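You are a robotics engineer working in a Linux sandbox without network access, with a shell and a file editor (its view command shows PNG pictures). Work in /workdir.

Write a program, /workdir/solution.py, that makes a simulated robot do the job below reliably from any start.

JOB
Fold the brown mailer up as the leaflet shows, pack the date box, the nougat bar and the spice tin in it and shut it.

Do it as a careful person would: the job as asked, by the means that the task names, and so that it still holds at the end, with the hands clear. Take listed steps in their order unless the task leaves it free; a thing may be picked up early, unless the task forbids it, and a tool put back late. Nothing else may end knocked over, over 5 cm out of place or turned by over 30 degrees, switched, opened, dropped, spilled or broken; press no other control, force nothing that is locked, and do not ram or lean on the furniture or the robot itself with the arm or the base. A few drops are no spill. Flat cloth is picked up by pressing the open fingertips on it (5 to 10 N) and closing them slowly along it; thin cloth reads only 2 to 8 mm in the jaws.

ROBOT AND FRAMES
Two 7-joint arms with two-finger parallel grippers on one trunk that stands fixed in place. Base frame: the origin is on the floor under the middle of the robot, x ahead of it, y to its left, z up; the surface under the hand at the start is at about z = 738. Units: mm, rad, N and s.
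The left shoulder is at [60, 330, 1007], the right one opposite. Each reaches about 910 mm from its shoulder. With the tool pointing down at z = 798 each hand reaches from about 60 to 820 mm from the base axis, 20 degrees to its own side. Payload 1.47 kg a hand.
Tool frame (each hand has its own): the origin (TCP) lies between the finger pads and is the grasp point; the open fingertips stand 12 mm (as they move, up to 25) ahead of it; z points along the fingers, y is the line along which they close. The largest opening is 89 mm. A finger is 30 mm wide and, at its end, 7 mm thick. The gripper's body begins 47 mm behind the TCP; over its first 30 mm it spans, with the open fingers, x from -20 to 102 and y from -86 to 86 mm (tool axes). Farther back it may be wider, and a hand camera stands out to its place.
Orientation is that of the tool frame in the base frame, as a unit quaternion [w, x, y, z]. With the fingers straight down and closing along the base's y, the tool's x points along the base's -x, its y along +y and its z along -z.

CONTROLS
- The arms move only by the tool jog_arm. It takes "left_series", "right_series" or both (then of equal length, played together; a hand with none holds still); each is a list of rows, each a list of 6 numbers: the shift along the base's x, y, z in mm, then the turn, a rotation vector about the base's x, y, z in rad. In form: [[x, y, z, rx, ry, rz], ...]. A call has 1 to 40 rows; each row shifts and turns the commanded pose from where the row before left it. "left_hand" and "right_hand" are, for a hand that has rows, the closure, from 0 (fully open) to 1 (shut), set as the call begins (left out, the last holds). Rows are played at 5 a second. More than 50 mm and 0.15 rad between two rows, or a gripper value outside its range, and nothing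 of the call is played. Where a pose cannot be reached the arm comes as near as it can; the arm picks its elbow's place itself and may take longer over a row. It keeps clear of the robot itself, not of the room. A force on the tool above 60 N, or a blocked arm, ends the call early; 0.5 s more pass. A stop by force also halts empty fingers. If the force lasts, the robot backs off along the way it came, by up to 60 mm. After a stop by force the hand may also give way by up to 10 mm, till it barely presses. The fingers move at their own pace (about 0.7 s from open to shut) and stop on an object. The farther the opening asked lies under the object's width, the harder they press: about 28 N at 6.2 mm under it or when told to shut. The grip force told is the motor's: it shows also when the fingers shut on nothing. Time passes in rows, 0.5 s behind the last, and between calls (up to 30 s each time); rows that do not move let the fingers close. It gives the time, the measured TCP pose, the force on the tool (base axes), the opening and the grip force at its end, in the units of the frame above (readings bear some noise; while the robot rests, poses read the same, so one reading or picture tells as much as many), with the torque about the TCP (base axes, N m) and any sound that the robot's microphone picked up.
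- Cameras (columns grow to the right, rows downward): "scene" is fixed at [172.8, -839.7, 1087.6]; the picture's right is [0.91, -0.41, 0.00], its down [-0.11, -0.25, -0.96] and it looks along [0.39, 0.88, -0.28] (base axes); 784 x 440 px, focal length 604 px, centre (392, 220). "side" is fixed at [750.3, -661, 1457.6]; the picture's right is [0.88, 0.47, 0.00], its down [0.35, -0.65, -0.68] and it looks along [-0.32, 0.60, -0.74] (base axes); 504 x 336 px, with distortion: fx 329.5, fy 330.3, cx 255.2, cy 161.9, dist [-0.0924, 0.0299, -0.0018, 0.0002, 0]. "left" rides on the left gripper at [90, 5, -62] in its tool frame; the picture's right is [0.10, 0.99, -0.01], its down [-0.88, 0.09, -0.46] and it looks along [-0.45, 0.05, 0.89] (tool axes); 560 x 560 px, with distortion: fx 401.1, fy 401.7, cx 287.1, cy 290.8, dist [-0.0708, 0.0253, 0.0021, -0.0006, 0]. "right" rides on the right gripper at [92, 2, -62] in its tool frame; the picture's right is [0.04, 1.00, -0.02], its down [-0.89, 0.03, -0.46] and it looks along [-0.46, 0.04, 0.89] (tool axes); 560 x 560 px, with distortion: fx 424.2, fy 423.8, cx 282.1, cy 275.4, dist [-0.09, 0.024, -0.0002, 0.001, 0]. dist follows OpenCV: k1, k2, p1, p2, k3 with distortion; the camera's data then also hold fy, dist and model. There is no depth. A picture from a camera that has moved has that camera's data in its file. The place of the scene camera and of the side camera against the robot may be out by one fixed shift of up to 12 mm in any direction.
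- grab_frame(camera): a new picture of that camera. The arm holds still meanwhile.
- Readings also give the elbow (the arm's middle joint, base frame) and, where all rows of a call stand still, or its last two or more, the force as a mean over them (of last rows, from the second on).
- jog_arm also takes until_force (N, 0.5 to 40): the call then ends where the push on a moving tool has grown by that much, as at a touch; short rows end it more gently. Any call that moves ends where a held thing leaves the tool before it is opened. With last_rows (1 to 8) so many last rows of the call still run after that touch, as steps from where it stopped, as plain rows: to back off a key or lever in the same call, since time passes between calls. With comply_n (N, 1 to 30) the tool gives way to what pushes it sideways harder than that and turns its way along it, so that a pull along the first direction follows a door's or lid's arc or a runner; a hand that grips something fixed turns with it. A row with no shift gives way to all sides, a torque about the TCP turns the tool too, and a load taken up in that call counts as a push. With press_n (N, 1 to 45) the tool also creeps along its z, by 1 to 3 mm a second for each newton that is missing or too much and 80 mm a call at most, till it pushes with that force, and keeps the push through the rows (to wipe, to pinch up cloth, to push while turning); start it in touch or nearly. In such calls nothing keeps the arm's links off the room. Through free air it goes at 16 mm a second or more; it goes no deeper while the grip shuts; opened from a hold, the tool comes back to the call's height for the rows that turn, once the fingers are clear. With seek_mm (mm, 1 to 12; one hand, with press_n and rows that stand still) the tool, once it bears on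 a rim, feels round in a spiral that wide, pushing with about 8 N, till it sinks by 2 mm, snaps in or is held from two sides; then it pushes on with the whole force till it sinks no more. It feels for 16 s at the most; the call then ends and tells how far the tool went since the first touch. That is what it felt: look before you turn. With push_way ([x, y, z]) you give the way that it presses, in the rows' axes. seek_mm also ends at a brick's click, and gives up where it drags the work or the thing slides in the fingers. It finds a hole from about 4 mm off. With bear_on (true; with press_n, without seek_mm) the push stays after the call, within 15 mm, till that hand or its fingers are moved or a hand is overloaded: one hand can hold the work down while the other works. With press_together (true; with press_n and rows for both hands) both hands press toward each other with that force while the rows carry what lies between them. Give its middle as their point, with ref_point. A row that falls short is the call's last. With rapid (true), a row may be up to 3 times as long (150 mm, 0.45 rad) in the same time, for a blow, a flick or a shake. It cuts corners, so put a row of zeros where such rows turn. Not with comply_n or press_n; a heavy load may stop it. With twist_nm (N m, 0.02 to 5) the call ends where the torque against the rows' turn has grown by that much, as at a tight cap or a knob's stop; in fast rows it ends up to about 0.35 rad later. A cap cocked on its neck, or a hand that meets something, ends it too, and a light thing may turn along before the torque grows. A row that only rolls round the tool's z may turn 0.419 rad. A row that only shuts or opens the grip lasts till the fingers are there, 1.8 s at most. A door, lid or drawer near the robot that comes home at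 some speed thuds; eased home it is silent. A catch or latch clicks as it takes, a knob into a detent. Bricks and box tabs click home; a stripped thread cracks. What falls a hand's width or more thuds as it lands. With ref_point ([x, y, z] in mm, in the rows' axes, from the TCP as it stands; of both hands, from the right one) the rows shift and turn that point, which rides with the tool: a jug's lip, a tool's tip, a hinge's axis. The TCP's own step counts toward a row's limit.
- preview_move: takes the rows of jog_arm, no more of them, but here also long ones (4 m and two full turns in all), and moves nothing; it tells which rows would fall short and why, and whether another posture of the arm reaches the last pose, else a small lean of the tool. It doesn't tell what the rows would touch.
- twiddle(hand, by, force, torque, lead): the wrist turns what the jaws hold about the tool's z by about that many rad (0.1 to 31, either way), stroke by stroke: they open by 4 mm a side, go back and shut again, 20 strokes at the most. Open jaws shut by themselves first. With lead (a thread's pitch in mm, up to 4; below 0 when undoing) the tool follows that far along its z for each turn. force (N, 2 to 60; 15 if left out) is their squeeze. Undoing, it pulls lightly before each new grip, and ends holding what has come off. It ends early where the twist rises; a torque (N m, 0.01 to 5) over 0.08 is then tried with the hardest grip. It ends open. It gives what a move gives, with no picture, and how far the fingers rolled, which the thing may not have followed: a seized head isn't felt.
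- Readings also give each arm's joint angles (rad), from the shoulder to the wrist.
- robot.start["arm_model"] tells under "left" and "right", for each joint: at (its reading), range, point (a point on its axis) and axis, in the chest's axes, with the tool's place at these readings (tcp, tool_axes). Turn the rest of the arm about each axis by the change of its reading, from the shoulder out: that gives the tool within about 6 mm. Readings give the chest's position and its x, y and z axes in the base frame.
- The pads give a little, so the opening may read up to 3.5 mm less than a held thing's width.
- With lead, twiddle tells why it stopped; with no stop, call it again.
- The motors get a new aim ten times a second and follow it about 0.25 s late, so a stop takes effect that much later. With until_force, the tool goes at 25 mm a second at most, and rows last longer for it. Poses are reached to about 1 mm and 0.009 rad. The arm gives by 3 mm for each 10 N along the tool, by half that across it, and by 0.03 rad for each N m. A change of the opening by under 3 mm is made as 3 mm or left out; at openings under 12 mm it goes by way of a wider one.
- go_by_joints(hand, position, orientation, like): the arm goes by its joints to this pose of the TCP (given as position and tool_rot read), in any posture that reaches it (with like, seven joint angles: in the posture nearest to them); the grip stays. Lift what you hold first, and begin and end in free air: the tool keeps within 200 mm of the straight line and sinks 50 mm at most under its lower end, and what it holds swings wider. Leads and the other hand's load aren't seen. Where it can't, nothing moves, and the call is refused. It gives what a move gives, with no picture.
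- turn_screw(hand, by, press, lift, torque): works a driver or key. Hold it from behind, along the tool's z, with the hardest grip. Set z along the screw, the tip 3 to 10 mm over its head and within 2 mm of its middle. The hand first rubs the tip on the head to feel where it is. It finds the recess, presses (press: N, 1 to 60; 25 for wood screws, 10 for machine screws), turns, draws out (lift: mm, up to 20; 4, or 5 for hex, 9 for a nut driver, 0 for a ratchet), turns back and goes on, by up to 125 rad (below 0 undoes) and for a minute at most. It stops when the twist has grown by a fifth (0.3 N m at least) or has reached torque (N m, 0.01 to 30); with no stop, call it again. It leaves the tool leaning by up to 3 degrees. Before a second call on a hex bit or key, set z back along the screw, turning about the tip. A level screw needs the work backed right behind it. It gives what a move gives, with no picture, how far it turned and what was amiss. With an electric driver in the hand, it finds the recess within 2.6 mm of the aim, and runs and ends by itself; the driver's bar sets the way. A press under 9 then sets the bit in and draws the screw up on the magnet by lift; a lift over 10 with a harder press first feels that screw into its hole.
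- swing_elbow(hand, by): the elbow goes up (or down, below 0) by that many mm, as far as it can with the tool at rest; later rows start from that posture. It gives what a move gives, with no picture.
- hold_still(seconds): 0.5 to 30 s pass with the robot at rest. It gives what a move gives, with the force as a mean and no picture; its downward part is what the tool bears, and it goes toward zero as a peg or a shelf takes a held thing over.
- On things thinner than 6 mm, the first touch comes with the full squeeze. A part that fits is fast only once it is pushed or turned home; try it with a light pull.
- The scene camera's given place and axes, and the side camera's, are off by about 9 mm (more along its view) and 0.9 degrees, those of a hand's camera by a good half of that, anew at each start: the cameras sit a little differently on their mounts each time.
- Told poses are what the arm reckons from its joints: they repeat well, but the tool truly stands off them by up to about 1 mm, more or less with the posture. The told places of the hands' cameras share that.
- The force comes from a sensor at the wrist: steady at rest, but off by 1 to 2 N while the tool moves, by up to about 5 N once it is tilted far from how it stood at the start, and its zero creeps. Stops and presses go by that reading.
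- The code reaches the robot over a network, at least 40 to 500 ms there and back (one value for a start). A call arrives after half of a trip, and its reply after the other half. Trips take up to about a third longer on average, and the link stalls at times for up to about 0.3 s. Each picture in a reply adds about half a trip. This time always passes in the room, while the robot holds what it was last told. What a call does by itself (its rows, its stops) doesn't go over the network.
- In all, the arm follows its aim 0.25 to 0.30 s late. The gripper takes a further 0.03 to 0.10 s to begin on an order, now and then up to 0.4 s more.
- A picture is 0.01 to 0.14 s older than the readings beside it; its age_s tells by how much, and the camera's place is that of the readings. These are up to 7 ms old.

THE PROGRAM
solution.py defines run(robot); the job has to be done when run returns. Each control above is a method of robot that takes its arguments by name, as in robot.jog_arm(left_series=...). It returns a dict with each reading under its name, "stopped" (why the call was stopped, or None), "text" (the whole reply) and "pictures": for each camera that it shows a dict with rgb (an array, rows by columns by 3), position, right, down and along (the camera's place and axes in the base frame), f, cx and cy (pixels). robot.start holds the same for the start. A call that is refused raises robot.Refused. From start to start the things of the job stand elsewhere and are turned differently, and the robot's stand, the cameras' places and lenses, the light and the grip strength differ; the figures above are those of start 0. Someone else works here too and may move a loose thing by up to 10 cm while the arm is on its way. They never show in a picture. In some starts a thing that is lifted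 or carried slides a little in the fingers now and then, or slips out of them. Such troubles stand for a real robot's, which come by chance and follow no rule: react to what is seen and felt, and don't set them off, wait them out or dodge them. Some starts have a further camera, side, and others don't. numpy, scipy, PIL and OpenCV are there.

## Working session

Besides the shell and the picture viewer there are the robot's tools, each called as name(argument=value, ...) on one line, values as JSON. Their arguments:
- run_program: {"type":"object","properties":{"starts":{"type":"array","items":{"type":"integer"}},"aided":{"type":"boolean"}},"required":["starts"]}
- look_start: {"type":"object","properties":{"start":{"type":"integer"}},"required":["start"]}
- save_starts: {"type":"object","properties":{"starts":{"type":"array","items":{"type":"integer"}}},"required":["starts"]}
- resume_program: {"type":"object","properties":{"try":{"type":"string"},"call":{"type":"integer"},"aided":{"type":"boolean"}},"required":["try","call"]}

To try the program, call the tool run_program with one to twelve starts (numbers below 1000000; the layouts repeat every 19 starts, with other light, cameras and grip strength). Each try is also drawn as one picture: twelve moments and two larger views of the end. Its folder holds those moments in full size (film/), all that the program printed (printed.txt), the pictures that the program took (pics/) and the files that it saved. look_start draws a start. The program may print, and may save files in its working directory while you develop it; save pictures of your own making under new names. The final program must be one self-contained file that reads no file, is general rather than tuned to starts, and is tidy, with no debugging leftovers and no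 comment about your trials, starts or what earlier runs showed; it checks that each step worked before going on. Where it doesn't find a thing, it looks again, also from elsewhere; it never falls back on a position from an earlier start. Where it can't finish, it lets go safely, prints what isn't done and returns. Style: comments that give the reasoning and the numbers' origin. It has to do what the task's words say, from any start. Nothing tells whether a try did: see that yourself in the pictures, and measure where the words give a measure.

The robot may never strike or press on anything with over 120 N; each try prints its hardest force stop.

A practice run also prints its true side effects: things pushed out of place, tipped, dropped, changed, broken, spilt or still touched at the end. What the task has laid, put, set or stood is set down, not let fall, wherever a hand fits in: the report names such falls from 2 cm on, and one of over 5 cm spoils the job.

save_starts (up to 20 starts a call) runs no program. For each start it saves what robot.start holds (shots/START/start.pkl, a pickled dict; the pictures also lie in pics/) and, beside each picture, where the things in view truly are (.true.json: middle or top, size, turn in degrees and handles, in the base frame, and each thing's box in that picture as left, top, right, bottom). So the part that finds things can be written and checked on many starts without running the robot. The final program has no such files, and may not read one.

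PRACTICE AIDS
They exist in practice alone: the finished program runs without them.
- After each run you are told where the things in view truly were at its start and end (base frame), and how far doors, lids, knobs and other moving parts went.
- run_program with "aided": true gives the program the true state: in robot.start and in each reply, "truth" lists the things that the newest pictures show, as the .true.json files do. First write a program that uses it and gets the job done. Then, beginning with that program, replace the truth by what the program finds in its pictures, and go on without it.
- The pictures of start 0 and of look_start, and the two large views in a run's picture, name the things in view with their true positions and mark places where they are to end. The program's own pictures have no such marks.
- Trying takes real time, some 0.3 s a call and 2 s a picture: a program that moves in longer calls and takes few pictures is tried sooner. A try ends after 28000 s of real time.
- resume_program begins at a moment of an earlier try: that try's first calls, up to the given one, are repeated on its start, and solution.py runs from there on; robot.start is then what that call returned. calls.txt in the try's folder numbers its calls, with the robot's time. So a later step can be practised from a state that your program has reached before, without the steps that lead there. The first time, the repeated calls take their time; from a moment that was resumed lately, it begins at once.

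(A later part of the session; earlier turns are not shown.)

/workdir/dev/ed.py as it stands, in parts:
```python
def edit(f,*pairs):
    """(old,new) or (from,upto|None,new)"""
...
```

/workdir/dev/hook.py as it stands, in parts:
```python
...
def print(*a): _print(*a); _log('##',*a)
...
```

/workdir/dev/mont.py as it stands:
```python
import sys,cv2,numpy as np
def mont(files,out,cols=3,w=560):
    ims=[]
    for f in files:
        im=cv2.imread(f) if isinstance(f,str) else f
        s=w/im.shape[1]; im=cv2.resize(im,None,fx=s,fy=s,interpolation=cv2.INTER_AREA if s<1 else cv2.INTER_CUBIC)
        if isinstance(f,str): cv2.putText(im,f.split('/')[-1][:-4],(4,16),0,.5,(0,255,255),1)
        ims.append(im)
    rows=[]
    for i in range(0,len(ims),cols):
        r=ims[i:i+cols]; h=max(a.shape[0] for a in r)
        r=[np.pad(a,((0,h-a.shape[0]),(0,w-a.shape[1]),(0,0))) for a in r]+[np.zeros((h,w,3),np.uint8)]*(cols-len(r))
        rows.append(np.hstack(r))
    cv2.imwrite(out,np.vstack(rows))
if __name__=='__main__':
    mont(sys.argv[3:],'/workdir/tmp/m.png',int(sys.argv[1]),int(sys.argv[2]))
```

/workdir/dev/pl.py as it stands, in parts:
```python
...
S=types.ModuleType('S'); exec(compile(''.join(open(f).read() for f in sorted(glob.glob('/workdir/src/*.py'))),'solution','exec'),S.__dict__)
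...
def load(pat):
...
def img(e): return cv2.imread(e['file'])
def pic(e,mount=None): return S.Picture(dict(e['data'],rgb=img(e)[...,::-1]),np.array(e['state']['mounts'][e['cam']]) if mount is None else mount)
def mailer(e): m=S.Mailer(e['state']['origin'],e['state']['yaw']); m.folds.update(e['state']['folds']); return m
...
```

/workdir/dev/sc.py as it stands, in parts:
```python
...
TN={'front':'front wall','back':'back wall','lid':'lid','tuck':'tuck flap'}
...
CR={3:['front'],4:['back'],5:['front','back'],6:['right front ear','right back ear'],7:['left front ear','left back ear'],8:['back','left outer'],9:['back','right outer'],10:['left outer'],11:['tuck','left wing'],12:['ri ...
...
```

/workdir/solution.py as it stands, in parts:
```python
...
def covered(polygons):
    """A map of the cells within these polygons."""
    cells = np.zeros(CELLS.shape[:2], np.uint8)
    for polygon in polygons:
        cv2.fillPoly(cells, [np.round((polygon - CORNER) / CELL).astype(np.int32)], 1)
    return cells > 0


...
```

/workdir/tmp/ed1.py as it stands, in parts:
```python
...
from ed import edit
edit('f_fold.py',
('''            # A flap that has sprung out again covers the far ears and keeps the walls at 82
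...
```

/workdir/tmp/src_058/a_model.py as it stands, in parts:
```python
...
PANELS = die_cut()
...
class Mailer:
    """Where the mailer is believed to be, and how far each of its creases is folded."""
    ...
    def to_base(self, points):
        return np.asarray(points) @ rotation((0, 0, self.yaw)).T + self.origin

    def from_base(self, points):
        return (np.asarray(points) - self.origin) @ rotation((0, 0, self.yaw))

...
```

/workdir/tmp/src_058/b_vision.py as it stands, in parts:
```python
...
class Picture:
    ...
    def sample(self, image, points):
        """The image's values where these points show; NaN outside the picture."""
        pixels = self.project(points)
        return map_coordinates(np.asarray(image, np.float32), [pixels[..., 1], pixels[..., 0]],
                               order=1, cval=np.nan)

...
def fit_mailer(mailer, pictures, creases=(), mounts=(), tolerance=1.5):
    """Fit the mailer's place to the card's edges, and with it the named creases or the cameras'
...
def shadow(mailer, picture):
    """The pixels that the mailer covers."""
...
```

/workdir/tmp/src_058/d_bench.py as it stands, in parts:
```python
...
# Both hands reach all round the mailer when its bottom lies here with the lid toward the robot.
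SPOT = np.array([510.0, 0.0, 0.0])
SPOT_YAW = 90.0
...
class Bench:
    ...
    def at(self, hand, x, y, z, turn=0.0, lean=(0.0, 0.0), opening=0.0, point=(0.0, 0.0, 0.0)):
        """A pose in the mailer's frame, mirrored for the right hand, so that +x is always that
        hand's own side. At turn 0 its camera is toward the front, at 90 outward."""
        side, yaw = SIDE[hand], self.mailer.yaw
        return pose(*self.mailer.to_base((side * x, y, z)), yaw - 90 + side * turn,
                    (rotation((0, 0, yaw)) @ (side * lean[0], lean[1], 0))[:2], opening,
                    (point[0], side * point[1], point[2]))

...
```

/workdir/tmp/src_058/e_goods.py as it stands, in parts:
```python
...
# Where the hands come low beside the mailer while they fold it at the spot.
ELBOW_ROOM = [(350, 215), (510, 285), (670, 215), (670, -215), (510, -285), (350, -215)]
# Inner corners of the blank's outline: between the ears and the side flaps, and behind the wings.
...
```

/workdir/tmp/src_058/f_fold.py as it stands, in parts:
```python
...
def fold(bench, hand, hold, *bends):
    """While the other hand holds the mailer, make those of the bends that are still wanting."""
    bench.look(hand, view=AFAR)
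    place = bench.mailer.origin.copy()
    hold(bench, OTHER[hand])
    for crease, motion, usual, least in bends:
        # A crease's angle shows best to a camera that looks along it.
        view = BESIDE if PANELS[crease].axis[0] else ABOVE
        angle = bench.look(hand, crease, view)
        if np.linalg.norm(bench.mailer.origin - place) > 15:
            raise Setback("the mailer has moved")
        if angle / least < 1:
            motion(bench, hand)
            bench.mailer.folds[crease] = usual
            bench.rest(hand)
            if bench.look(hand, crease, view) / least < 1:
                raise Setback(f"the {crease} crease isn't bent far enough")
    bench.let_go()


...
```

```bash
cd /workdir; dev/st 058_start32 6 0 190;  dev/st 058_start32 6 1 190 | tail -9; dev/sm 058_start32 | head -24
```

```text
== 6 fold in the right ears (try 0) call 180 t470
 181 fold:1058/look t474 R[-206.7 -2.5 254.3]F[-1 0 -0]w88.7/0 
@182 look [500.3 -0.5 743.5 86.6] err[-0.7 0.8 -0.2] sh[0.80 0.80] F=74 B=76
 183 hold_down:1078 t480 L[172.7 0.0 13.0]F[0 -0 -0]w88.7/0 
 184 hold_down:1080/bear_down t482 L[172.3 3.1 7.5]F[-4 -1 29]w89.3/0.7 
 185 fold:1064/look t485 L[172.0 3.9 7.3]F[-4 -0 32]w89.6/1.7 R[-37.6 -1.8 254.2]F[-0 0 -0]w88.7/0 
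@186 look [500.0 -2.1 743.5 86.5] err[-0.9 -0.7 -0.1] sh[0.63 0.67 0.64 0.67] F=74(74) B=75(76)
 187 sweep_ear:1193 t490 L[173.6 3.9 7.3]F[-4 -0 32]w89.6/1 R[-126.6 -114.7 18.2]F[-1 1 -1]w0.0/23 
 188 sweep_ear:1194 t496 L[173.7 4.0 7.3]F[-4 0 32]w89.6/1.2 R[-55.2 -26.4 10.8]F[-1 1 -0]w0.0/22 
 189 sweep_ear:1196/wait t505 L[173.7 4.0 7.3]F[-3 0 32]w89.6/1.6 
 190 sweep_ear:1197 t508 L[173.7 4.0 7.2]F[-3 1 32]w89.6/1.1 R[-166.9 -58.3 27.6]F[0 1 0]w0.0/22 
 191 fold:1070/rest t511 L[173.7 4.0 7.2]F[-3 0 32]w89.6/1.5 R[-223.9 -56.2 146.9]F[-0 0 -0]w0.0/22 
 192 fold:1071/look t514 L[173.7 4.1 7.2]F[-4 0 32]w89.6/1.6 R[-36.6 -2.0 253.4]F[-0 1 0]w88.7/0.1 
@193 look [499.9 -2.0 743.5 86.4] err[-0.7 -0.7 -0.1] sh[0.59 0.68 0.59 0.68] F=72(72) B=75(76) RFE=98
 194 fold:1064/look t516 L[173.6 4.3 7.2]F[-3 0 32]w89.6/2.3 R[-36.1 -2.3 254.0]F[0 1 -0]w88.7/0.1 
@195 look [500.0 -2.3 743.5 86.4] err[-0.6 -0.9 -0.1] sh[0.68 0.67 0.68 0.67] F=72(72) B=75(76) RFE=98
 196 sweep_ear:1193 t522 L[173.8 4.4 7.2]F[-3 0 32]w89.6/1.6 R[-126.2 110.2 18.6]F[2 1 2]w0.0/23 
 197 sweep_ear:1194 t530 L[173.8 4.5 7.2]F[-3 0 32]w89.6/1.5 R[-54.6 22.5 10.5]F[-1 -1 -0]w0.0/22 
 198 sweep_ear:1196/wait t539 L[174.0 4.6 7.1]F[-3 0 32]w89.6/1.6 
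 199 sweep_ear:1197 t544 L[174.0 4.6 7.1]F[-3 1 32]w89.6/1.3 R[-167.0 53.7 26.8]F[3 1 2]w0.0/23 
 200 fold:1070/rest t547 L[174.0 4.6 7.1]F[-3 0 31]w89.6/2 R[-224.8 -56.5 147.5]F[-0 -0 0]w0.0/23 
 201 fold:1071/look t549 L[174.0 4.6 7.1]F[-3 1 32]w89.6/1.7 R[-36.8 -2.1 253.8]F[0 0 0]w88.7/0.1 
@202 look [499.9 -1.7 743.5 86.4] err[-0.9 -0.6 -0.4] sh[0.47 0.63 0.47 0.63] F=72(72) B=73(73) RFE=98
## Setback while trying to fold in the right ears: the right back ear crease isn't bent far enough
 203 ease_off:571 t552 L[173.5 4.2 8.1]F[-1 2 6]w89.3/0.4 
 204 free:693/lift t554 L[174.5 4.3 96.1]F[0 -0 -0]w88.7/0 
 205 let_go:708 t559 L[231.8 -25.5 161.4]F[0 -0 0]w88.7/0.1 R[-223.9 -56.6 158.7]F[-1 0 0]w88.7/0 
 216 sweep_ear:1196/wait t598 L[171.3 3.4 7.1]F[-4 -1 31]w89.6/1.5 
 217 sweep_ear:1197 t604 L[171.3 3.5 7.1]F[-3 -1 31]w89.6/1.7 R[-165.9 54.1 26.9]F[2 1 2]w0.0/22 
 218 fold:1070/rest t606 L[171.3 3.5 7.1]F[-3 -0 31]w89.6/1.6 R[-223.6 -56.3 147.1]F[-0 0 0]w0.0/22 
 219 fold:1071/look t609 L[171.4 3.5 7.1]F[-4 -1 31]w89.6/1.9 R[-37.0 -2.5 253.5]F[-1 -0 -0]w88.7/0.1 
@220 look [499.1 -1.9 743.5 86.5] err[-1.7 -1.0 -0.3] sh[0.53 0.70 0.53 0.70] F=72(72) B=68(68) RFE=100
## Setback while trying to fold in the right ears: the right back ear crease isn't bent far enough
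 221 ease_off:571 t611 L[172.4 2.7 8.0]F[-1 1 7]w89.3/0.5 
 222 free:693/lift t613 L[173.3 2.9 95.2]F[0 -0 -0]w88.7/0.1 
 223 let_go:708 t619 L[231.8 -26.4 161.9]F[-0 -0 -0]w88.7/0 R[-223.7 -56.9 158.9]F[0 -0 -0]w88.7/0 
--- /workdir/runs/058_start32/log.txt
== 0 find the things (try 0) call 0 t0
@21 calib [-1.4 1.0 7.6 0.3 -0.0 0.4] [3.3 4.2 3.8 0.1 0.2 -0.1] [599.6 164.8 743.5 168.1] err[-0.1 0.1 -0.2] sh[0.89] 
== 1 lay the blank out (try 0) call 21 t50
== 2 measure the blank (try 0) call 109 t231
@122 calib [-1.8 2.5 7.2 0.1 -0.0 0.5] [4.2 9.2 1.0 -0.5 0.3 -0.2] [506.5 -1.1 743.5 90.5] err[-0.7 0.7 -0.1] sh[0.71] 
== 3 lift the front wall's edge (try 0) call 122 t264
@125 look [506.9 -0.3 743.5 90.6] err[-0.2 1.7 -0.1] sh[0.72 0.72] 
@129 look [506.5 -1.3 743.5 90.6] err[-0.7 0.3 0.0] sh[0.53 0.52 0.53 0.52] 
@135 look [503.0 -1.2 743.5 89.5] err[-1.2 0.4 0.1] sh[0.48 0.48 0.48 0.48] F=28(27)
== 4 lift the lid's edge (try 0) call 138 t312
@140 look [504.0 -0.3 743.5 89.5] err[-0.3 0.6 -0.2] sh[0.71 0.71] F=28(27)
@144 look [502.9 -1.0 743.5 89.7] err[-1.5 -0.0 -0.1] sh[0.58 0.57 0.58 0.57] F=28(27)
@151 look [501.3 -1.3 743.5 86.9] err[-1.1 0.5 -0.2] sh[0.52 0.61 0.52 0.61] F=28(27) B=16(14)
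== 5 fold up the front and the back wall (try 0) call 155 t359
@157 look [501.4 -0.8 743.5 86.7] err[-0.5 0.9 -0.1] sh[0.67 0.67] F=27(27) B=16
@161 look [501.2 -1.1 743.5 86.8] err[-0.6 0.7 -0.1] sh[0.69 0.69 0.69 0.69] F=28(27) B=16(14)
@168 look [500.3 -2.0 743.5 86.3] err[-0.4 -0.4 -0.2] sh[0.73 0.70 0.73 0.70] F=75(74) B=16(14)
@170 look [500.1 -1.2 743.5 86.4] err[-0.5 0.4 -0.2] sh[0.68 0.69 0.68 0.69] F=74(74) B=16(14)
@177 look [499.8 -0.5 743.5 86.5] err[-1.1 1.2 -0.1] sh[0.59 0.70 0.59 0.70] F=74(74) B=76(76)
== 6 fold in the right ears (try 0) call 180 t470
@182 look [500.3 -0.5 743.5 86.6] err[-0.7 0.8 -0.2] sh[0.80 0.80] F=74 B=76
@186 look [500.0 -2.1 743.5 86.5] err[-0.9 -0.7 -0.1] sh[0.63 0.67 0.64 0.67] F=74(74) B=75(76)
@193 look [499.9 -2.0 743.5 86.4] err[-0.7 -0.7 -0.1] sh[0.59 0.68 0.59 0.68] F=72(72) B=75(76) RFE=98
```

```bash
cd /workdir; for s in 8 9 11 12 14; do dev/st 058_start$s 6 0 190 | grep "sweep_ear:119[34]" | tail -2 | sed 's/L\[.*R\[/R[/'; done; python dev/pl.py 058_start32 3 500 195 202 220
```

```text
 168 sweep_ear:1193 t439 R[-128.3 111.0 19.2]F[0 -0 -0]w0.0/22 stops so far: 1, the hardest at 60 N
 169 sweep_ear:1194 t446 R[-58.1 23.5 10.7]F[-1 -0 -0]w0.0/23 stops so far: 1, the hardest at 60 N
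 164 sweep_ear:1193 t399 R[-124.4 113.9 17.5]F[0 0 0]w0.0/23 
 165 sweep_ear:1194 t405 R[-54.0 26.2 10.0]F[-1 -0 0]w0.0/23 
 224 sweep_ear:1193 t469 R[-127.2 113.4 19.8]F[-1 2 1]w0.0/23 
 225 sweep_ear:1194 t475 R[-56.1 25.6 11.8]F[0 -1 0]w0.0/22 
 231 sweep_ear:1193 t570 R[-128.1 112.6 17.5]F[-0 -1 0]w0.0/23 
 232 sweep_ear:1194 t577 R[-57.2 24.9 9.5]F[-1 -1 0]w0.0/22 
 166 sweep_ear:1193 t387 R[-127.8 112.5 20.2]F[0 0 0]w0.0/19 
 167 sweep_ear:1194 t393 R[-56.6 24.6 11.8]F[-1 -1 -0]w0.0/18 
```

View /workdir/tmp/m.png

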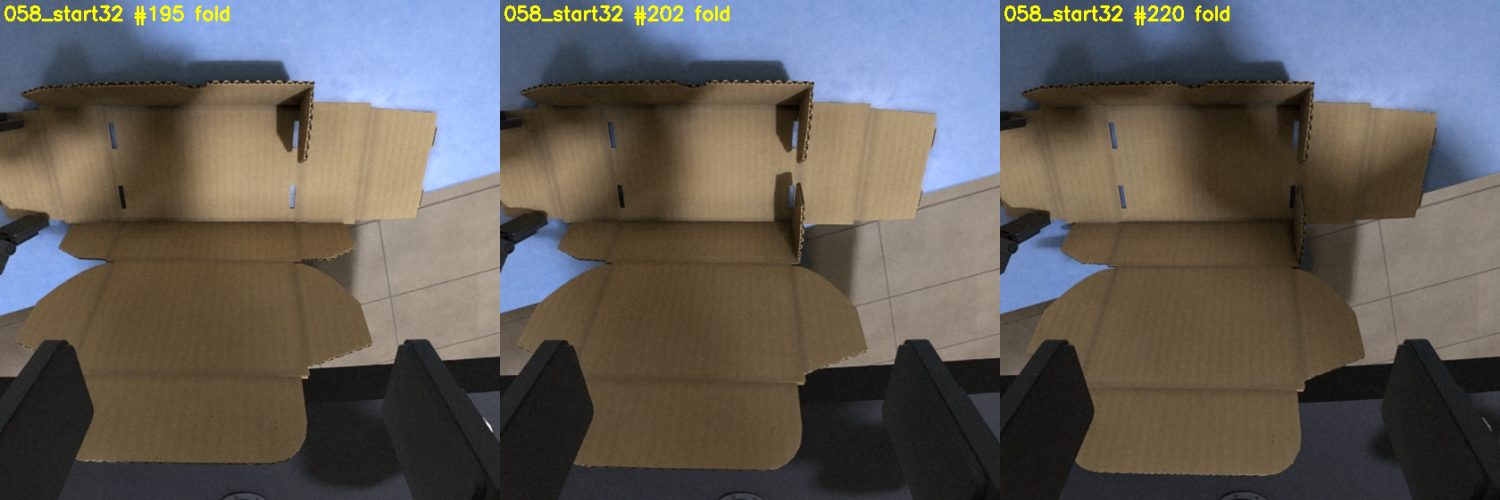

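```bash
cd /workdir; sed -n 80,225p src/b_vision.py; cat dev/sc.py; cat dev/pl.py
```

```text
    for step, turn_step in ((20, 10), (6, 3)):
        shifts = np.array([(x, y, 0) for x in np.arange(-reach[0], reach[0] + 1, step)
                           for y in np.arange(-reach[1], reach[1] + 1, step)])
        turns = np.arange(-swing, swing + 1, turn_step)
        scores = np.zeros((len(turns), len(shifts)))
        for picture in pictures:
            edge = mailer.silhouette(picture.eye)
            some = slice(None, None, max(1, len(edge.points) // 70))
            for row, turn in zip(scores, rotation(np.outer(turns, (0, 0, 1)))):
                points = (edge.points[some] - mailer.origin) @ turn.T + mailer.origin
                row += contrast(picture, points + shifts[:, None],
                                0.8 * step * edge.outward[some] @ turn.T).sum(1)
        best_turn, best_shift = np.unravel_index(scores.argmax(), scores.shape)
        mailer.origin += shifts[best_shift]
        mailer.yaw = nearest(mailer.yaw + turns[best_turn], 90)
        reach, swing = (24, 24), 12


def find_edges(picture, edge, reach):
    """How far outward (mm) of each silhouette point the card ends; NaN where no end shows."""
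    offsets = np.arange(-reach - 4, reach + 4.1, 0.5)
    profile = picture.sample(picture.warmth,
                             edge.points[:, None] + offsets[:, None] * edge.outward[:, None])
    seen = ~np.isnan(profile).any(1)
    profile = np.clip(np.nan_to_num(profile), -0.6, 0.5)
    level = uniform_filter1d(profile, 5, axis=1)
    at = (level[:, 5:-11] - level[:, 11:-5]).argmax(1) + 8
    rows = np.arange(len(at))
    card, ground = level[rows, at - 6], level[rows, at + 6]
    # The share of card colour in a window across the edge gives its place within the window.
    window = profile[rows[:, None], at[:, None] + np.arange(-4, 5)]
    share = (window - ground[:, None]) / np.maximum(card - ground, 0.01)[:, None]
    found = offsets[at] + 0.5 * (np.clip(share, 0, 1).sum(1) - 4.5)
    return np.where(seen & (card > 0.1) & (card - ground > 0.24), found, np.nan)


def fit_mailer(mailer, pictures, creases=(), mounts=(), tolerance=1.5):
    """Fit the mailer's place to the card's edges, and with it the named creases or the cameras'
    mounts. Gives the share of the silhouette that was found within tolerance."""
    def apply(values):
        mailer.origin[:2], mailer.yaw = values[:2], values[2]
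        rest = list(values[3:])
        for name in creases:
            mailer.folds[name] = rest.pop(0)
        for mount, part in zip(mounts, np.reshape(rest, (-1, 6))):
            mount[:] = part

    def misfit(values):
        apply(values)
        turns, shifts = mailer.frames()
        errors = []
        for picture, panel, flat, target, normal in matches:
            points = np.einsum("nij,nj->ni", turns[panel], flat) + shifts[panel]
            errors.append(np.sum((picture.project(points) - target) * normal, axis=1))
        return np.concatenate(errors + [(values - prior) / spread])

    # A weak pull toward the present values steadies whatever the pictures don't show.
    prior = np.concatenate([mailer.origin[:2], [mailer.yaw],
                            [mailer.folds[name] for name in creases], *mounts])
    spread = np.array([100.0] * 3 + [30.0] * len(creases)
                      + [10, 10, 10, 1, 1, 1] * len(mounts))
    leeway = np.array([np.inf] * 3 + [6.0] * len(creases) + [np.inf] * 6 * len(mounts))
    values = prior
    for reach in (14, 7, 3):
        matches, in_view = [], 0
        for picture in pictures:
            edge = mailer.silhouette(picture.eye)
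            in_view += np.isfinite(picture.sample(picture.warmth, edge.points)).sum()
            offset = find_edges(picture, edge, reach)
            ok = np.isfinite(offset)
            found = edge.points[ok] + offset[ok, None] * edge.outward[ok]
            target = picture.project(found)
            normal = picture.project(found + edge.outward[ok]) - target
            normal /= np.sum(normal ** 2, axis=1, keepdims=True)   # errors come out in mm
            matches.append((picture, edge.panel[ok], edge.flat[ok], target, normal))
        values = least_squares(misfit, values, bounds=(prior - leeway, prior + leeway),
                               loss="cauchy", f_scale=reach / 4, x_scale="jac", max_nfev=20).x
        errors = misfit(values)[:-len(prior)]
    return np.sum(np.abs(errors) < tolerance) / max(in_view, 40)


def shadow(mailer, picture):
    """The pixels that the mailer covers."""
    mask = np.zeros(picture.warmth.shape, np.uint8)
    for panel, turn, shift in zip(PANELS.values(), *mailer.frames()):
        corners = np.vstack([np.insert(panel.outline, 2, face * CARD / 2, 1) for face in (-1, 1)])
        pixels = np.round(picture.project(corners @ turn.T + shift)).astype(np.int32)
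        cv2.fillConvexPoly(mask, cv2.convexHull(pixels), 1)
    return mask > 0


def scan_crease(mailer, picture, name):
    """Fold a crease to the angle at which the mailer covers the most card and the least table.
    What is neither, the floor or a hand in front, counts a little against it. The floor is some
    0.3 less warm than card. Only the lid bends backward."""
    def score(angle):
        mailer.folds[name] = angle
        return evidence[shadow(mailer, picture)].sum() - abs(angle - expected)

    expected = mailer.folds[name]
    card = np.percentile(picture.warmth[shadow(mailer, picture)], 60)
    evidence = np.interp(picture.warmth - card, [-0.28, -0.2], [-0.4, 1])
    evidence[picture.blue] = -1
    mailer.folds[name] = max(np.arange(-60.0 if name == "lid" else 0.0, 101, 2), key=score)


def patches(picture, name):
    """Outlines of whatever stands out from the table and has some of that good's colour. A good
    that touches something else in the picture is told from it by its colour alone."""
    coloured = picture.coloured[name]
    for mask in (picture.foreign, coloured):
        mask = cv2.medianBlur(mask.astype(np.uint8), 3)
        mask = cv2.morphologyEx(mask, cv2.MORPH_CLOSE, np.ones((3, 3), np.uint8))
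        for contour in cv2.findContours(mask, cv2.RETR_LIST, cv2.CHAIN_APPROX_SIMPLE)[0]:
            hull = cv2.convexHull(contour)
            if cv2.contourArea(contour) > 300 and 1 < hull.min() and hull.max() < len(mask) - 2:
                if coloured[cv2.fillConvexPoly(0 * mask, hull, 1) > 0].mean() > COLOUR_SHARE[name]:
                    yield hull


def find_good(name, pictures, floor):
    """The patch that has that good's size best, if it lies on the table at the level floor."""
    best, best_error = None, 1.0
    for picture in pictures:
        for hull in patches(picture, name):
            # The patch shows the top and some sides. What it covers both at the level of the
            # top and at that of the foot is the footprint.
            foot, top = (picture.onto(hull, z).astype(np.float32)
                         for z in (floor + 1, floor + GOODS_HEIGHT))
            area, footprint = cv2.intersectConvexConvex(foot, top)
            if area < 500:
                continue
            centre, (length, width), yaw = cv2.minAreaRect(footprint)
            if length < width:
                length, width, yaw = width, length, yaw + 90
            slant = np.linalg.norm(centre - picture.eye[:2]) / (picture.eye[2] - floor)
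            error = (abs(length / GOODS[name][0] - 1) / 0.35 + abs(width / GOODS[name][1] - 1) / 0.6
                     + 0.2 * slant)
            round_it = np.c_[centre + (length / 2 + 12) * np.c_[cos_sin(np.arange(0, 360, 10))],
                             np.full(36, floor)]
            on_table = np.mean(picture.sample(picture.foreign, round_it) < 0.5) > 0.3
            if error < best_error and on_table:
                best, best_error = Good(np.array(centre), yaw, length, width), error
    return best

"""evaluate the crease scan on the saved looks: sc.py RUNPAT..."""
import sys,json,os; sys.path.insert(0,'/workdir/dev')
from pl import *
from copy import deepcopy
from collections import defaultdict
TN={'front':'front wall','back':'back wall','lid':'lid','tuck':'tuck flap'}
for h in S.HANDS:
    for a,b in (('front ear',)*2,('back ear',)*2,('wing','lid wing'),('outer','outer wall'),('top','wall top'),('inner','inner wall')): TN[f'{h} {a}']=f'{S.OTHER[h]} {b}'
CR={3:['front'],4:['back'],5:['front','back'],6:['right front ear','right back ear'],7:['left front ear','left back ear'],8:['back','left outer'],9:['back','right outer'],10:['left outer'],11:['tuck','left wing'],12:['right wing','lid'],16:['lid']}
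def truepose(T):
    A=[];B=[]
    for n,p in (('front wall',(0,-56.5)),('back wall',(0,56.5)),('left outer wall',(-90.7,0)),('right outer wall',(90.7,0))):
        if 'brown mailer '+n in T: A.append(p); B.append(T['brown mailer '+n]['pivot'][:2])
    if 'brown mailer' in T: A.append((0,0)); B.append(T['brown mailer']['centre'][:2])
    if len(A)<2: return None
    a=np.array(A)@[1,1j]; b=np.array(B)@[1,1j]; r=np.vdot(a-a.mean(),b-b.mean()); r/=abs(r); o=b.mean()-r*a.mean()
    return o.real,o.imag,S.nearest(np.degrees(np.angle(r)),90)
if __name__=='__main__':
  R=defaultdict(list); PE=defaultdict(list)
  for pat in sys.argv[1:]:
   for e in load(pat):
    st=json.load(open('/workdir/runs/'+e['run']+'/states.json')); step=max([int(k) for k,v in st.items() if v['call']<e['n']])
    if step<3 or e['who'].split(':')[0] in('take_hold','slid','survey'): continue
    m0=mailer(e); p=pic(e); c=m0.from_base(p.eye); view='A' if abs(c[0])<100 else 'B' if abs(c[0])<270 else 'F'
    if step>10: m0.folds['back']=90
    if step==16 and '17' in e['run']: m0.folds.update(lid=-37,tuck=73)
    m=deepcopy(m0)
    for cr in CR.get(step,[]) if view!='F' else []:
        if step in(11,12) and (view=='A')!=('wing' in cr): continue
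        S.fit_mailer(m,[p]); S.scan_crease(m,p,cr); t=e['T'].get('brown mailer '+TN[cr],{}).get('now')
        R[cr.split()[-1]].append('%.0f'%m.folds[cr]+('' if t is None else '(%.0f)'%t))
    sh=S.fit_mailer(m,[p],[w for w in('front','back') if 5<m.folds[w]<85]); tp=truepose(e['T'])
    if tp: PE[e['run']].append([*(np.r_[m.origin[:2],m.yaw]-tp),sh])
  for k,v in R.items(): print(k,*v)
  for k,v in PE.items(): v=np.array(v); print(k,'rms',np.sqrt((v[:,:3]**2).mean(0)).round(2),'max',abs(v[:,:3]).max(0).round(1),'share min/med',v[:,3].min().round(2),np.median(v[:,3]).round(2))
"""load pictures of a run"""
import pickle,glob,cv2,numpy as np,sys,types
S=types.ModuleType('S'); exec(compile(''.join(open(f).read() for f in sorted(glob.glob('/workdir/src/*.py'))),'solution','exec'),S.__dict__)
from mont import mont
def load(pat):
    out=[]
    for d in sorted(glob.glob('/workdir/runs/'+pat+('' if '_' in pat else '*'))):
        try: L=pickle.load(open(d+'/pics.pkl','rb'))
        except Exception: continue
        fs=sorted(glob.glob(d+'/pics/*.png'),key=lambda f:int(f.split('/')[-1].split('_')[0]))[-len(L):]
        for e,f in zip(L,fs):
            assert f.endswith(e['cam']+'.png'),(f,e['cam']); e['file']=f; e['run']=d.split('/')[-1]; e['T']={t['name']:t for t in e['truth'] or []}; out.append(e)
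    return out
def img(e): return cv2.imread(e['file'])
def pic(e,mount=None): return S.Picture(dict(e['data'],rgb=img(e)[...,::-1]),np.array(e['state']['mounts'][e['cam']]) if mount is None else mount)
def mailer(e): m=S.Mailer(e['state']['origin'],e['state']['yaw']); m.folds.update(e['state']['folds']); return m
def tag(e,im=None):
    im=img(e) if im is None else im; cv2.putText(im,'%s #%d %s'%(e['run'],e['n'],e['who'].split(':')[0]),(4,22),0,.7,(0,255,255),2); return im
if __name__=='__main__':
    L=load(sys.argv[1]); ns=sys.argv[4:]
    mont([tag(e) for e in L if not ns or str(e['n']) in ns or any(not n.isdigit() and n in e['who'] for n in ns)],'/workdir/tmp/m.png',int(sys.argv[2]),int(sys.argv[3]))
```

```bash
cd /workdir; cat > tmp/ev.py <<'E'
import sys; sys.path.insert(0,'dev')
from pl import *
from scipy.ndimage import gaussian_filter
def ev_new(m,p,name,angles):
    sh=[]
    e0=m.folds[name]
    for a in angles:
        m.folds[name]=a; sh.append(S.shadow(m,p))
    m.folds[name]=e0
    sh=np.array(sh)
    inside=cv2.erode(sh.all(0).astype(np.uint8),np.ones((7,7)))>0
    outside=cv2.dilate(sh.any(0).astype(np.uint8),np.ones((13,13)))==0
    bins=tuple(np.clip(c,0,31).astype(int) for c in p.colour)
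    def dens(mask):
        h=np.zeros((32,)*3); np.add.at(h,tuple(b[mask] for b in bins),1); return gaussian_filter(h,0.8)[bins]
    f,b=dens(inside),dens(outside)
    return (f-b)/(f+b+1)
if __name__=='__main__':
  out=[]
  for e in load('058_start32'):
    if e['n'] in (195,202,220):
        m=mailer(e); p=pic(e); S.fit_mailer(m,[p])
        r,g,b=np.log(cv2.GaussianBlur(img(e)[...,::-1].astype(np.float32),(0,0),.7)+6).transpose(2,0,1)
        p.colour=((r-b)*20+12,(r-g)*30+12,g*6-8)
        card=np.percentile(p.warmth[S.shadow(m,p)],60)
        ev=np.interp(p.warmth-card,[-.28,-.2],[-.4,1]); ev[p.blue]=-1
        print(card,p.warmth[270:290,365:385].mean(),p.warmth[300:340,450:500].mean())
        ev2=ev_new(m,p,'right back ear',np.arange(0,101,10))
        out+=[cv2.applyColorMap((x*127+128).astype(np.uint8),cv2.COLORMAP_JET) for x in (ev,ev2)]
  mont(out[::2]+out[1::2],'tmp/m.png',3,400)
E
python tmp/ev.py
```

```text
0.51087743 0.54826933 0.16111434
0.5080808 0.30448413 0.16190405
0.4847191 0.30774677 0.16189156
```

View /workdir/tmp/m.png

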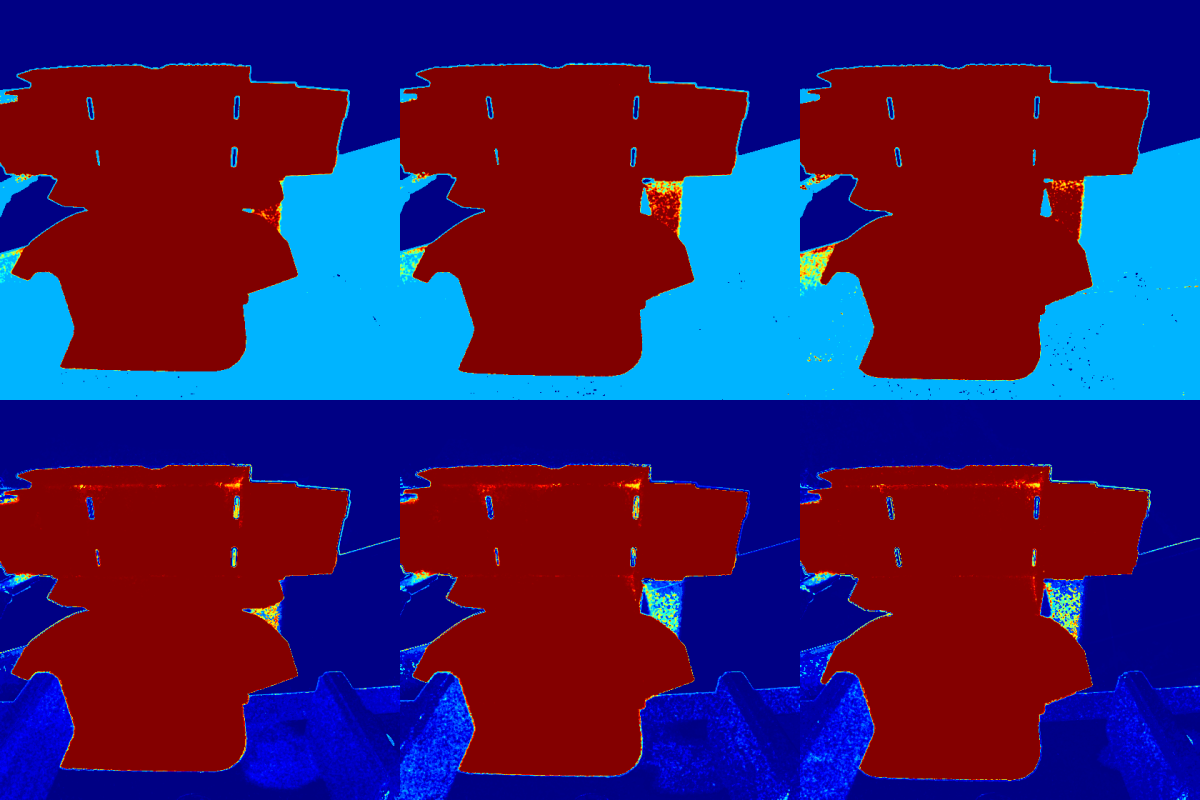

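```bash
cd /workdir; cat > tmp/ev2.py <<'E'
import sys; sys.path.insert(0,'dev'); sys.path.insert(0,'tmp')
from sc import *
from ev import ev_new
from multiprocessing import Pool
def job(e):
    st=json.load(open('/workdir/runs/'+e['run']+'/states.json')); step=max([int(k) for k,v in st.items() if v['call']<e['n']])
    if step<3 or e['who'].split(':')[0] in('take_hold','slid','survey'): return []
    m0=mailer(e); p=pic(e); c=m0.from_base(p.eye); view='A' if abs(c[0])<100 else 'B' if abs(c[0])<270 else 'F'
    if view=='F': return []
    r,g,b=np.log(cv2.GaussianBlur(img(e)[...,::-1].astype(np.float32),(0,0),.7)+6).transpose(2,0,1)
    p.colour=((r-b)*20+12,(r-g)*30+12,g*6-8); out=[]
    for cr in CR.get(step,[]):
        if step in(11,12) and (view=='A')!=('wing' in cr): continue
        m=deepcopy(m0); S.fit_mailer(m,[p]); ex=m.folds[cr]
        A=np.arange(-60.0 if cr=='lid' else 0,101,2)
        card=np.percentile(p.warmth[S.shadow(m,p)],60); evs=[]
        for th in ([-.28,-.2],[-.2,-.12],[-.16,-.08]):
            ev=np.interp(p.warmth-card,th,[-.4,1]); ev[p.blue]=-1; evs.append(ev)
        evs.append(ev_new(m,p,cr,A[::3]))
        sc=[]
        for a in A:
            m.folds[cr]=a; s=S.shadow(m,p); sc.append([ev[s].sum()-abs(a-ex) for ev in evs])
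        out.append((e['run'],e['n'],step,cr,ex,e['T'].get('brown mailer '+TN[cr],{}).get('now'),A[np.argmax(sc,0)]))
    return out
if __name__=='__main__':
    L=sum((load(p) for p in sys.argv[1:]),[])
    R=sum(Pool(8).map(job,L),[]); pickle.dump(R,open('tmp/ev2.pkl','wb'))
    E=defaultdict(list)
    for run,n,step,cr,ex,t,a in R:
        if t is not None: E[cr.split()[-1]].append(a-t)
        if np.ptp(a)>12 or (t is not None and abs(a-t).max()>12): print(run,n,step,cr,'exp %.0f'%ex,'true',t and round(t),a)
    for k,v in E.items(): print(k,len(v),np.mean(np.minimum(np.abs(v),15),0).round(1))
E
nproc; time python tmp/ev2.py 039 040 054 058 2>&1 | tail -70
```

```text
2
039_start17 142 6 right front ear exp 0 true None [ 0  0 40  0]
039_start17 319 12 right wing exp 0 true None [ 0  0 92  0]
039_start17 509 16 lid exp 89 true -37 [-58. -56. -56. -54.]
039_start17 519 16 lid exp 90 true -37 [-60. -60. -60. -60.]
039_start3 324 12 right wing exp 0 true None [  0   0 100   0]
040_start0 196 6 right front ear exp 0 true None [ 0  2 14  0]
040_start0 310 10 left outer exp 40 true None [30 30 30 50]
040_start0 375 12 right wing exp 0 true None [  0   0 100   0]
040_start10 249 8 left outer exp 0 true None [ 0  0  0 46]
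040_start10 327 9 right outer exp 0 true None [ 52  52  52 100]
040_start10 362 9 right outer exp 0 true None [48 48 50 98]
040_start5 206 7 left front ear exp 0 true None [ 0  2 26  0]
054_start4 177 7 left front ear exp 0 true None [ 0  2 18  2]
054_start4 263 10 left outer exp 40 true None [28 30 56 50]
054_start4 327 12 right wing exp 0 true None [ 0  0 98  0]
054_start6 397 10 left outer exp 42 true None [34 34 34 58]
054_start6 461 12 right wing exp 0 true None [ 0  0 98  0]
054_start7 232 6 right front ear exp 0 true None [ 2  2 20  2]
054_start7 354 10 left outer exp 40 true 28 [30 28 10 28]
054_start7 358 10 left outer exp 40 true None [30 32 56 32]
058_start11 323 10 left outer exp 40 true 28 [28 26  6 28]
058_start11 391 12 right wing exp 0 true None [  0   0 100   0]
058_start12 221 6 right front ear exp 0 true None [ 0  2 34  2]
058_start12 360 10 left outer exp 42 true None [30 32 54 30]
058_start14 283 10 left outer exp 42 true None [32 34 54 58]
058_start32 202 6 right back ear exp 90 true None [ 0 92 92 90]
058_start32 211 6 right back ear exp 0 true None [ 2 92 94 92]
058_start32 213 6 right back ear exp 0 true None [ 0 92 94 92]
058_start32 220 6 right back ear exp 90 true None [ 0 90 90 90]
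058_start32 229 6 right back ear exp 0 true None [ 0 90 90 90]
058_start32 231 6 right back ear exp 0 true None [ 0 90 92 92]
058_start32 238 6 right back ear exp 90 true None [ 0 90 92 92]
058_start9 307 10 left outer exp 40 true None [32 34 52 54]
058_start9 371 12 right wing exp 0 true None [  0   0 100   0]
front 89 [1.5 2.1 2.4 2.6]
back 154 [0.8 0.7 0.7 0.9]
outer 24 [0.8 1.6 4.7 1.1]
lid 40 [2.6 2.5 2.7 2.5]
real	2m14.297s
user	4m0.283s
sys	0m10.606s
```

```bash
cd /workdir; cat > tmp/edge.py <<'E'
import sys; sys.path.insert(0,'dev')
from pl import *
runs={}
for d in sorted(glob.glob('runs/0[345]*')):
    n=d.split('/')[-1]
    if n[:3] in('036','039','040','054','058'): runs[int(n.split('start')[1])%19]=n
out=[]
for k,n in sorted(runs.items()):
    L=[e for e in load(n) if e['who'].startswith('survey')]
    L=L[:4]+L[-4:]
    z=L[-1]['state']['origin'][2]; P=np.insert(S.CELLS,2,z,axis=-1)
    bare=np.any([pic(e,np.array(L[-1]['state']['mounts'][e['cam']])).sample(pic(e).blue,P)>.5 for e in L],0)
    im=np.repeat((bare*200).astype(np.uint8)[...,None],3,2)
    m=S.Mailer((510,0,z),90)
    im[S.covered(m.to_base(np.insert(p.outline,2,0,axis=1))[:,:2] for p in S.PANELS.values()),2]=255
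    im=cv2.resize(np.ascontiguousarray(im[40:-40].transpose(1,0,2)[::-1,::-1]),None,fx=1.5,fy=1.5); cv2.putText(im,str(k),(4,22),0,.7,(0,255,255),2); out.append(im)
mont(out,'tmp/m.png',5,300)
E
python tmp/edge.py
```

```text
(no output)
```

View /workdir/tmp/m.png

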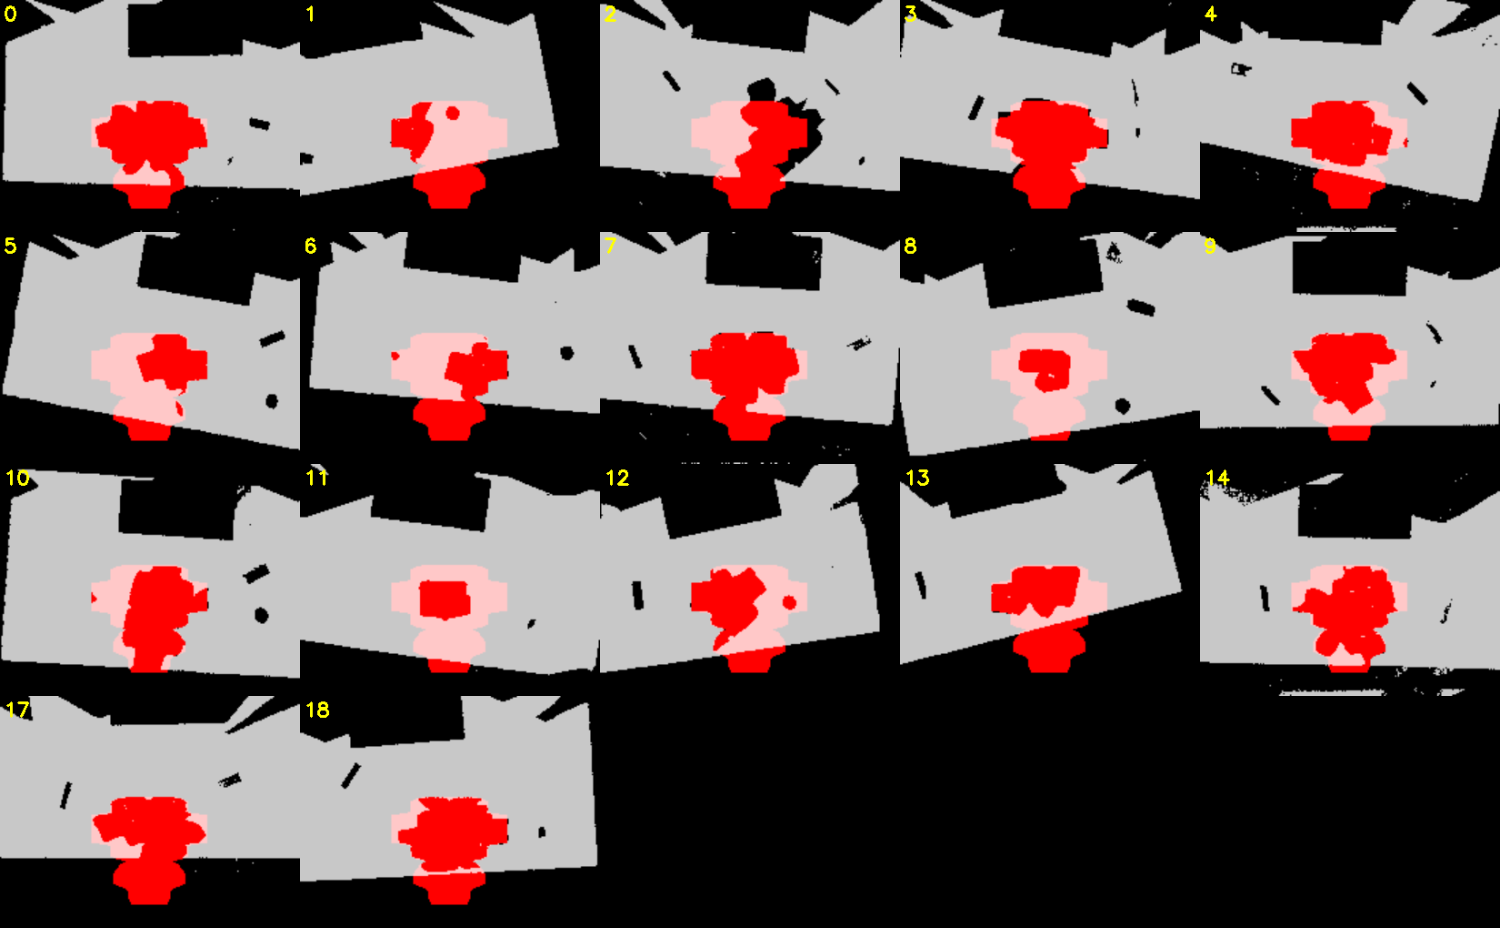

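```bash
cd /workdir; python - <<'E'
import sys; sys.path.insert(0,'dev')
from ed import edit
edit('b_vision.py',('[-0.28, -0.2]','[-0.2, -0.12]'),('''counts a little against it. The floor is some
    0.3 less warm than card.''','''counts a little against it. The floor is 0.2
    to 0.35 less warm than card.'''))
edit('f_fold.py',('        if angle / least < 1:\n','        if angle / least < 1 or not bench.tries:\n'))
edit('d_bench.py',('[510.0, 0.0, 0.0]','[520.0, 0.0, 0.0]'))
edit('e_goods.py',('[(350, 215), (510, 285), (670, 215), (670, -215), (510, -285), (350, -215)]','[(355, 215), (515, 285), (675, 215), (675, -215), (515, -285), (355, -215)]'))
E
dev/st 058_start8 4 0 200; dev/st 058_start8 4 1 250 | sed 's/stops so far: 1, the hardest at 60 N//'; dev/st 058_start8 4 2 200 | sed 's/stops so far.*//'
```

```text
== 4 lift the lid's edge (try 0) call 86 t201
 87 fold:1058/look t204 R[-209.8 -0.2 256.0]F[0 -0 -0]w88.7/0.1 
@88 look [506.9 -0.1 734.2 88.9] err[-0.3 -0.1 0.2] sh[0.88 0.88] F=27(28)
 89 hold_down:1078 t208 L[-10.0 32.2 7.3]F[0 -0 -0]w88.7/0.2 
 90 hold_down:1080/bear_down t210 L[-7.3 34.2 1.7]F[-1 -4 27]w89.8/1.7 
 91 fold:1064/look t212 L[-7.1 34.3 1.6]F[-1 -4 30]w89.8/1.6 R[-149.8 0.7 256.6]F[-0 -0 -0]w88.7/0.1 
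@92 look [507.0 0.3 734.2 89.0] err[-0.2 0.3 0.2] sh[0.74 0.73 0.74 0.73] F=27(28)
 93 pry_lid:1115 t216 L[-7.3 34.5 1.5]F[-0 -4 30]w89.8/1.9 R[-98.9 240.9 7.1]F[-0 0 -0]w0.0/18 
 94 level_beside:1086 t218 L[-7.3 34.5 1.5]F[-0 -3 30]w89.8/1.4 R[-99.0 241.4 -0.3]F[-0 -0 0]w0.0/18 stopped in row 5 (right hand): touch
 95 pry_lid:1119 t220 L[-6.2 35.3 0.8]F[2 -2 31]w90.4/3.2 R[-82.5 242.1 -0.1]F[-14 -0 9]w0.0/22 
 96 pry_lid:1120 t227 L[-5.9 35.9 0.6]F[3 -1 32]w90.4/2.6 R[-144.2 216.2 92.6]F[0 -0 -0]w0.0/19 
 97 fold:1070/rest t230 L[-5.9 35.9 0.6]F[3 -1 32]w90.4/3.3 R[-229.3 -37.9 149.5]F[-0 -1 -0]w0.0/19 
 98 fold:1071/look t234 L[-5.9 35.9 0.6]F[3 -0 32]w90.4/3.2 R[-148.8 -0.5 257.1]F[-0 -0 -0]w88.7/0.1 
@99 look [505.5 -0.5 734.2 86.8] err[-0.3 -0.1 0.1] sh[0.55 0.74 0.55 0.74] F=27(28) B=8(9)
## Setback while trying to lift the lid's edge: the back crease isn't bent far enough
 100 ease_off:571 t235 L[-7.7 34.4 1.1]F[1 1 10]w90.4/3.3 
 101 free:693/lift t236 L[-6.1 36.3 62.8]F[0 0 -1]w88.7/0.1 stopped in row 3 (left hand): the held thing left the tool
 102 free:693/lift t238 L[-11.0 27.1 106.5]F[-0 -0 -0]w88.7/0 
 103 let_go:708 t243 L[230.9 -21.3 162.0]F[0 0 -0]w88.7/0 R[-226.7 -47.6 161.5]F[-0 -0 -0]w88.7/0 
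== 4 lift the lid's edge (try 1) call 103 t243
 104 fold:1058/look t247 R[-209.3 -1.4 257.1]F[0 0 -0]w88.7/0 
@105 look [505.7 -0.2 734.2 86.7] err[0.0 0.2 0.2] sh[0.88 0.88] F=28(28) B=8
 106 hold_down:1078 t251 L[-10.2 30.9 7.4]F[0 0 0]w88.7/0.1 
 107 hold_down:1080/bear_down t252 L[-8.9 33.6 1.8]F[-2 -3 27]w89.8/1.1 
 108 fold:1064/look t254 L[-8.7 33.6 1.7]F[-1 -3 30]w89.8/1.4 R[-149.3 -0.9 257.0]F[-0 -0 -0]w88.7/0.1 
@109 look [505.4 -0.4 734.2 86.8] err[-0.2 0.0 0.3] sh[0.72 0.72 0.72 0.72] F=27(28) B=8(9)
 110 pry_lid:1115 t258 L[-8.4 33.3 1.7]F[-1 -3 30]w89.8/1.8 R[-98.0 240.2 7.8]F[0 -0 0]w0.0/23 
 111 level_beside:1086 t260 L[-8.4 33.3 1.7]F[-1 -3 30]w89.8/1.3 R[-98.1 240.1 -0.3]F[0 -0 0]w0.0/24 stopped in row 5 (right hand): touch
 112 pry_lid:1119 t262 L[-6.7 34.9 0.9]F[2 -1 31]w90.4/3.6 R[-79.9 243.1 -0.4]F[-13 2 10]w0.0/22 
 113 pry_lid:1120 t264 R[-79.2 242.7 6.1]F[0 -0 -0]w0.0/22  | stopped in row 3 (left hand): the force on the tool passed its limit at 60 N (the readings are from after the stop)
## Setback while trying to lift the lid's edge: stopped in row 3 (left hand): the force on the tool passed its limit at 60 N (the readings are from after the stop); the commanded pose is now the measured one
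 114 ease_off:571 t265 R[-79.6 242.9 5.3]F[-1 0 -0]w18.0/0.1 
 115 free:693/lift t266 R[-79.2 242.8 95.3]F[-0 -0 -0]w18.0/0 
 116 ease_off:571 t268 L[-6.9 33.7 2.9]F[-1 0 1]w89.1/0.3 
 117 free:693/lift t269 L[-6.7 34.0 92.5]F[0 -0 0]w88.7/0 
 118 let_go:708 t274 L[231.5 -21.7 161.7]F[0 0 -0]w88.7/0 R[-227.8 -47.8 148.6]F[0 -0 -0]w18.0/0.1 
== 4 lift the lid's edge (try 2) call 118 t274
 119 fold:1058/look t277 R[-209.8 0.3 256.7]F[0 -0 -0]w88.7/0.1 
@120 look [503.5 -0.4 734.2 83.5] err[-0.2 -0.0 0.1] sh[0.81 0.81] F=28(28) B=13
 121 hold_down:1078 t281 L[-10.4 32.2 7.4]F[0 0 -0]w88.7/0 
 122 hold_down:1080/bear_down t283 L[-8.2 33.6 1.9]F[-1 -3 27]w89.1/0.9 
 123 fold:1064/look t284 L[-8.2 33.6 1.9]F[-0 -3 30]w89.1/0.5 R[-149.8 1.1 256.9]F[0 -0 -0]w88.7/0 
@124 look [503.6 -0.3 734.2 83.5] err[-0.2 0.1 0.1] sh[0.66 0.67 0.66 0.67] F=28(28) B=13(13)
 125 ease_off:571 t286 L[-8.0 34.2 2.3]F[0 -1 10]w89.1/0.2 
 126 free:693/lift t288 L[-6.9 37.1 86.7]F[0 0 -0]w88.7/0 
 127 let_go:708 t292 L[232.2 -11.2 161.8]F[-0 0 -0]w88.7/0.1 R[-224.8 -62.1 162.4]F[-0 0 0]w88.7/0 
```

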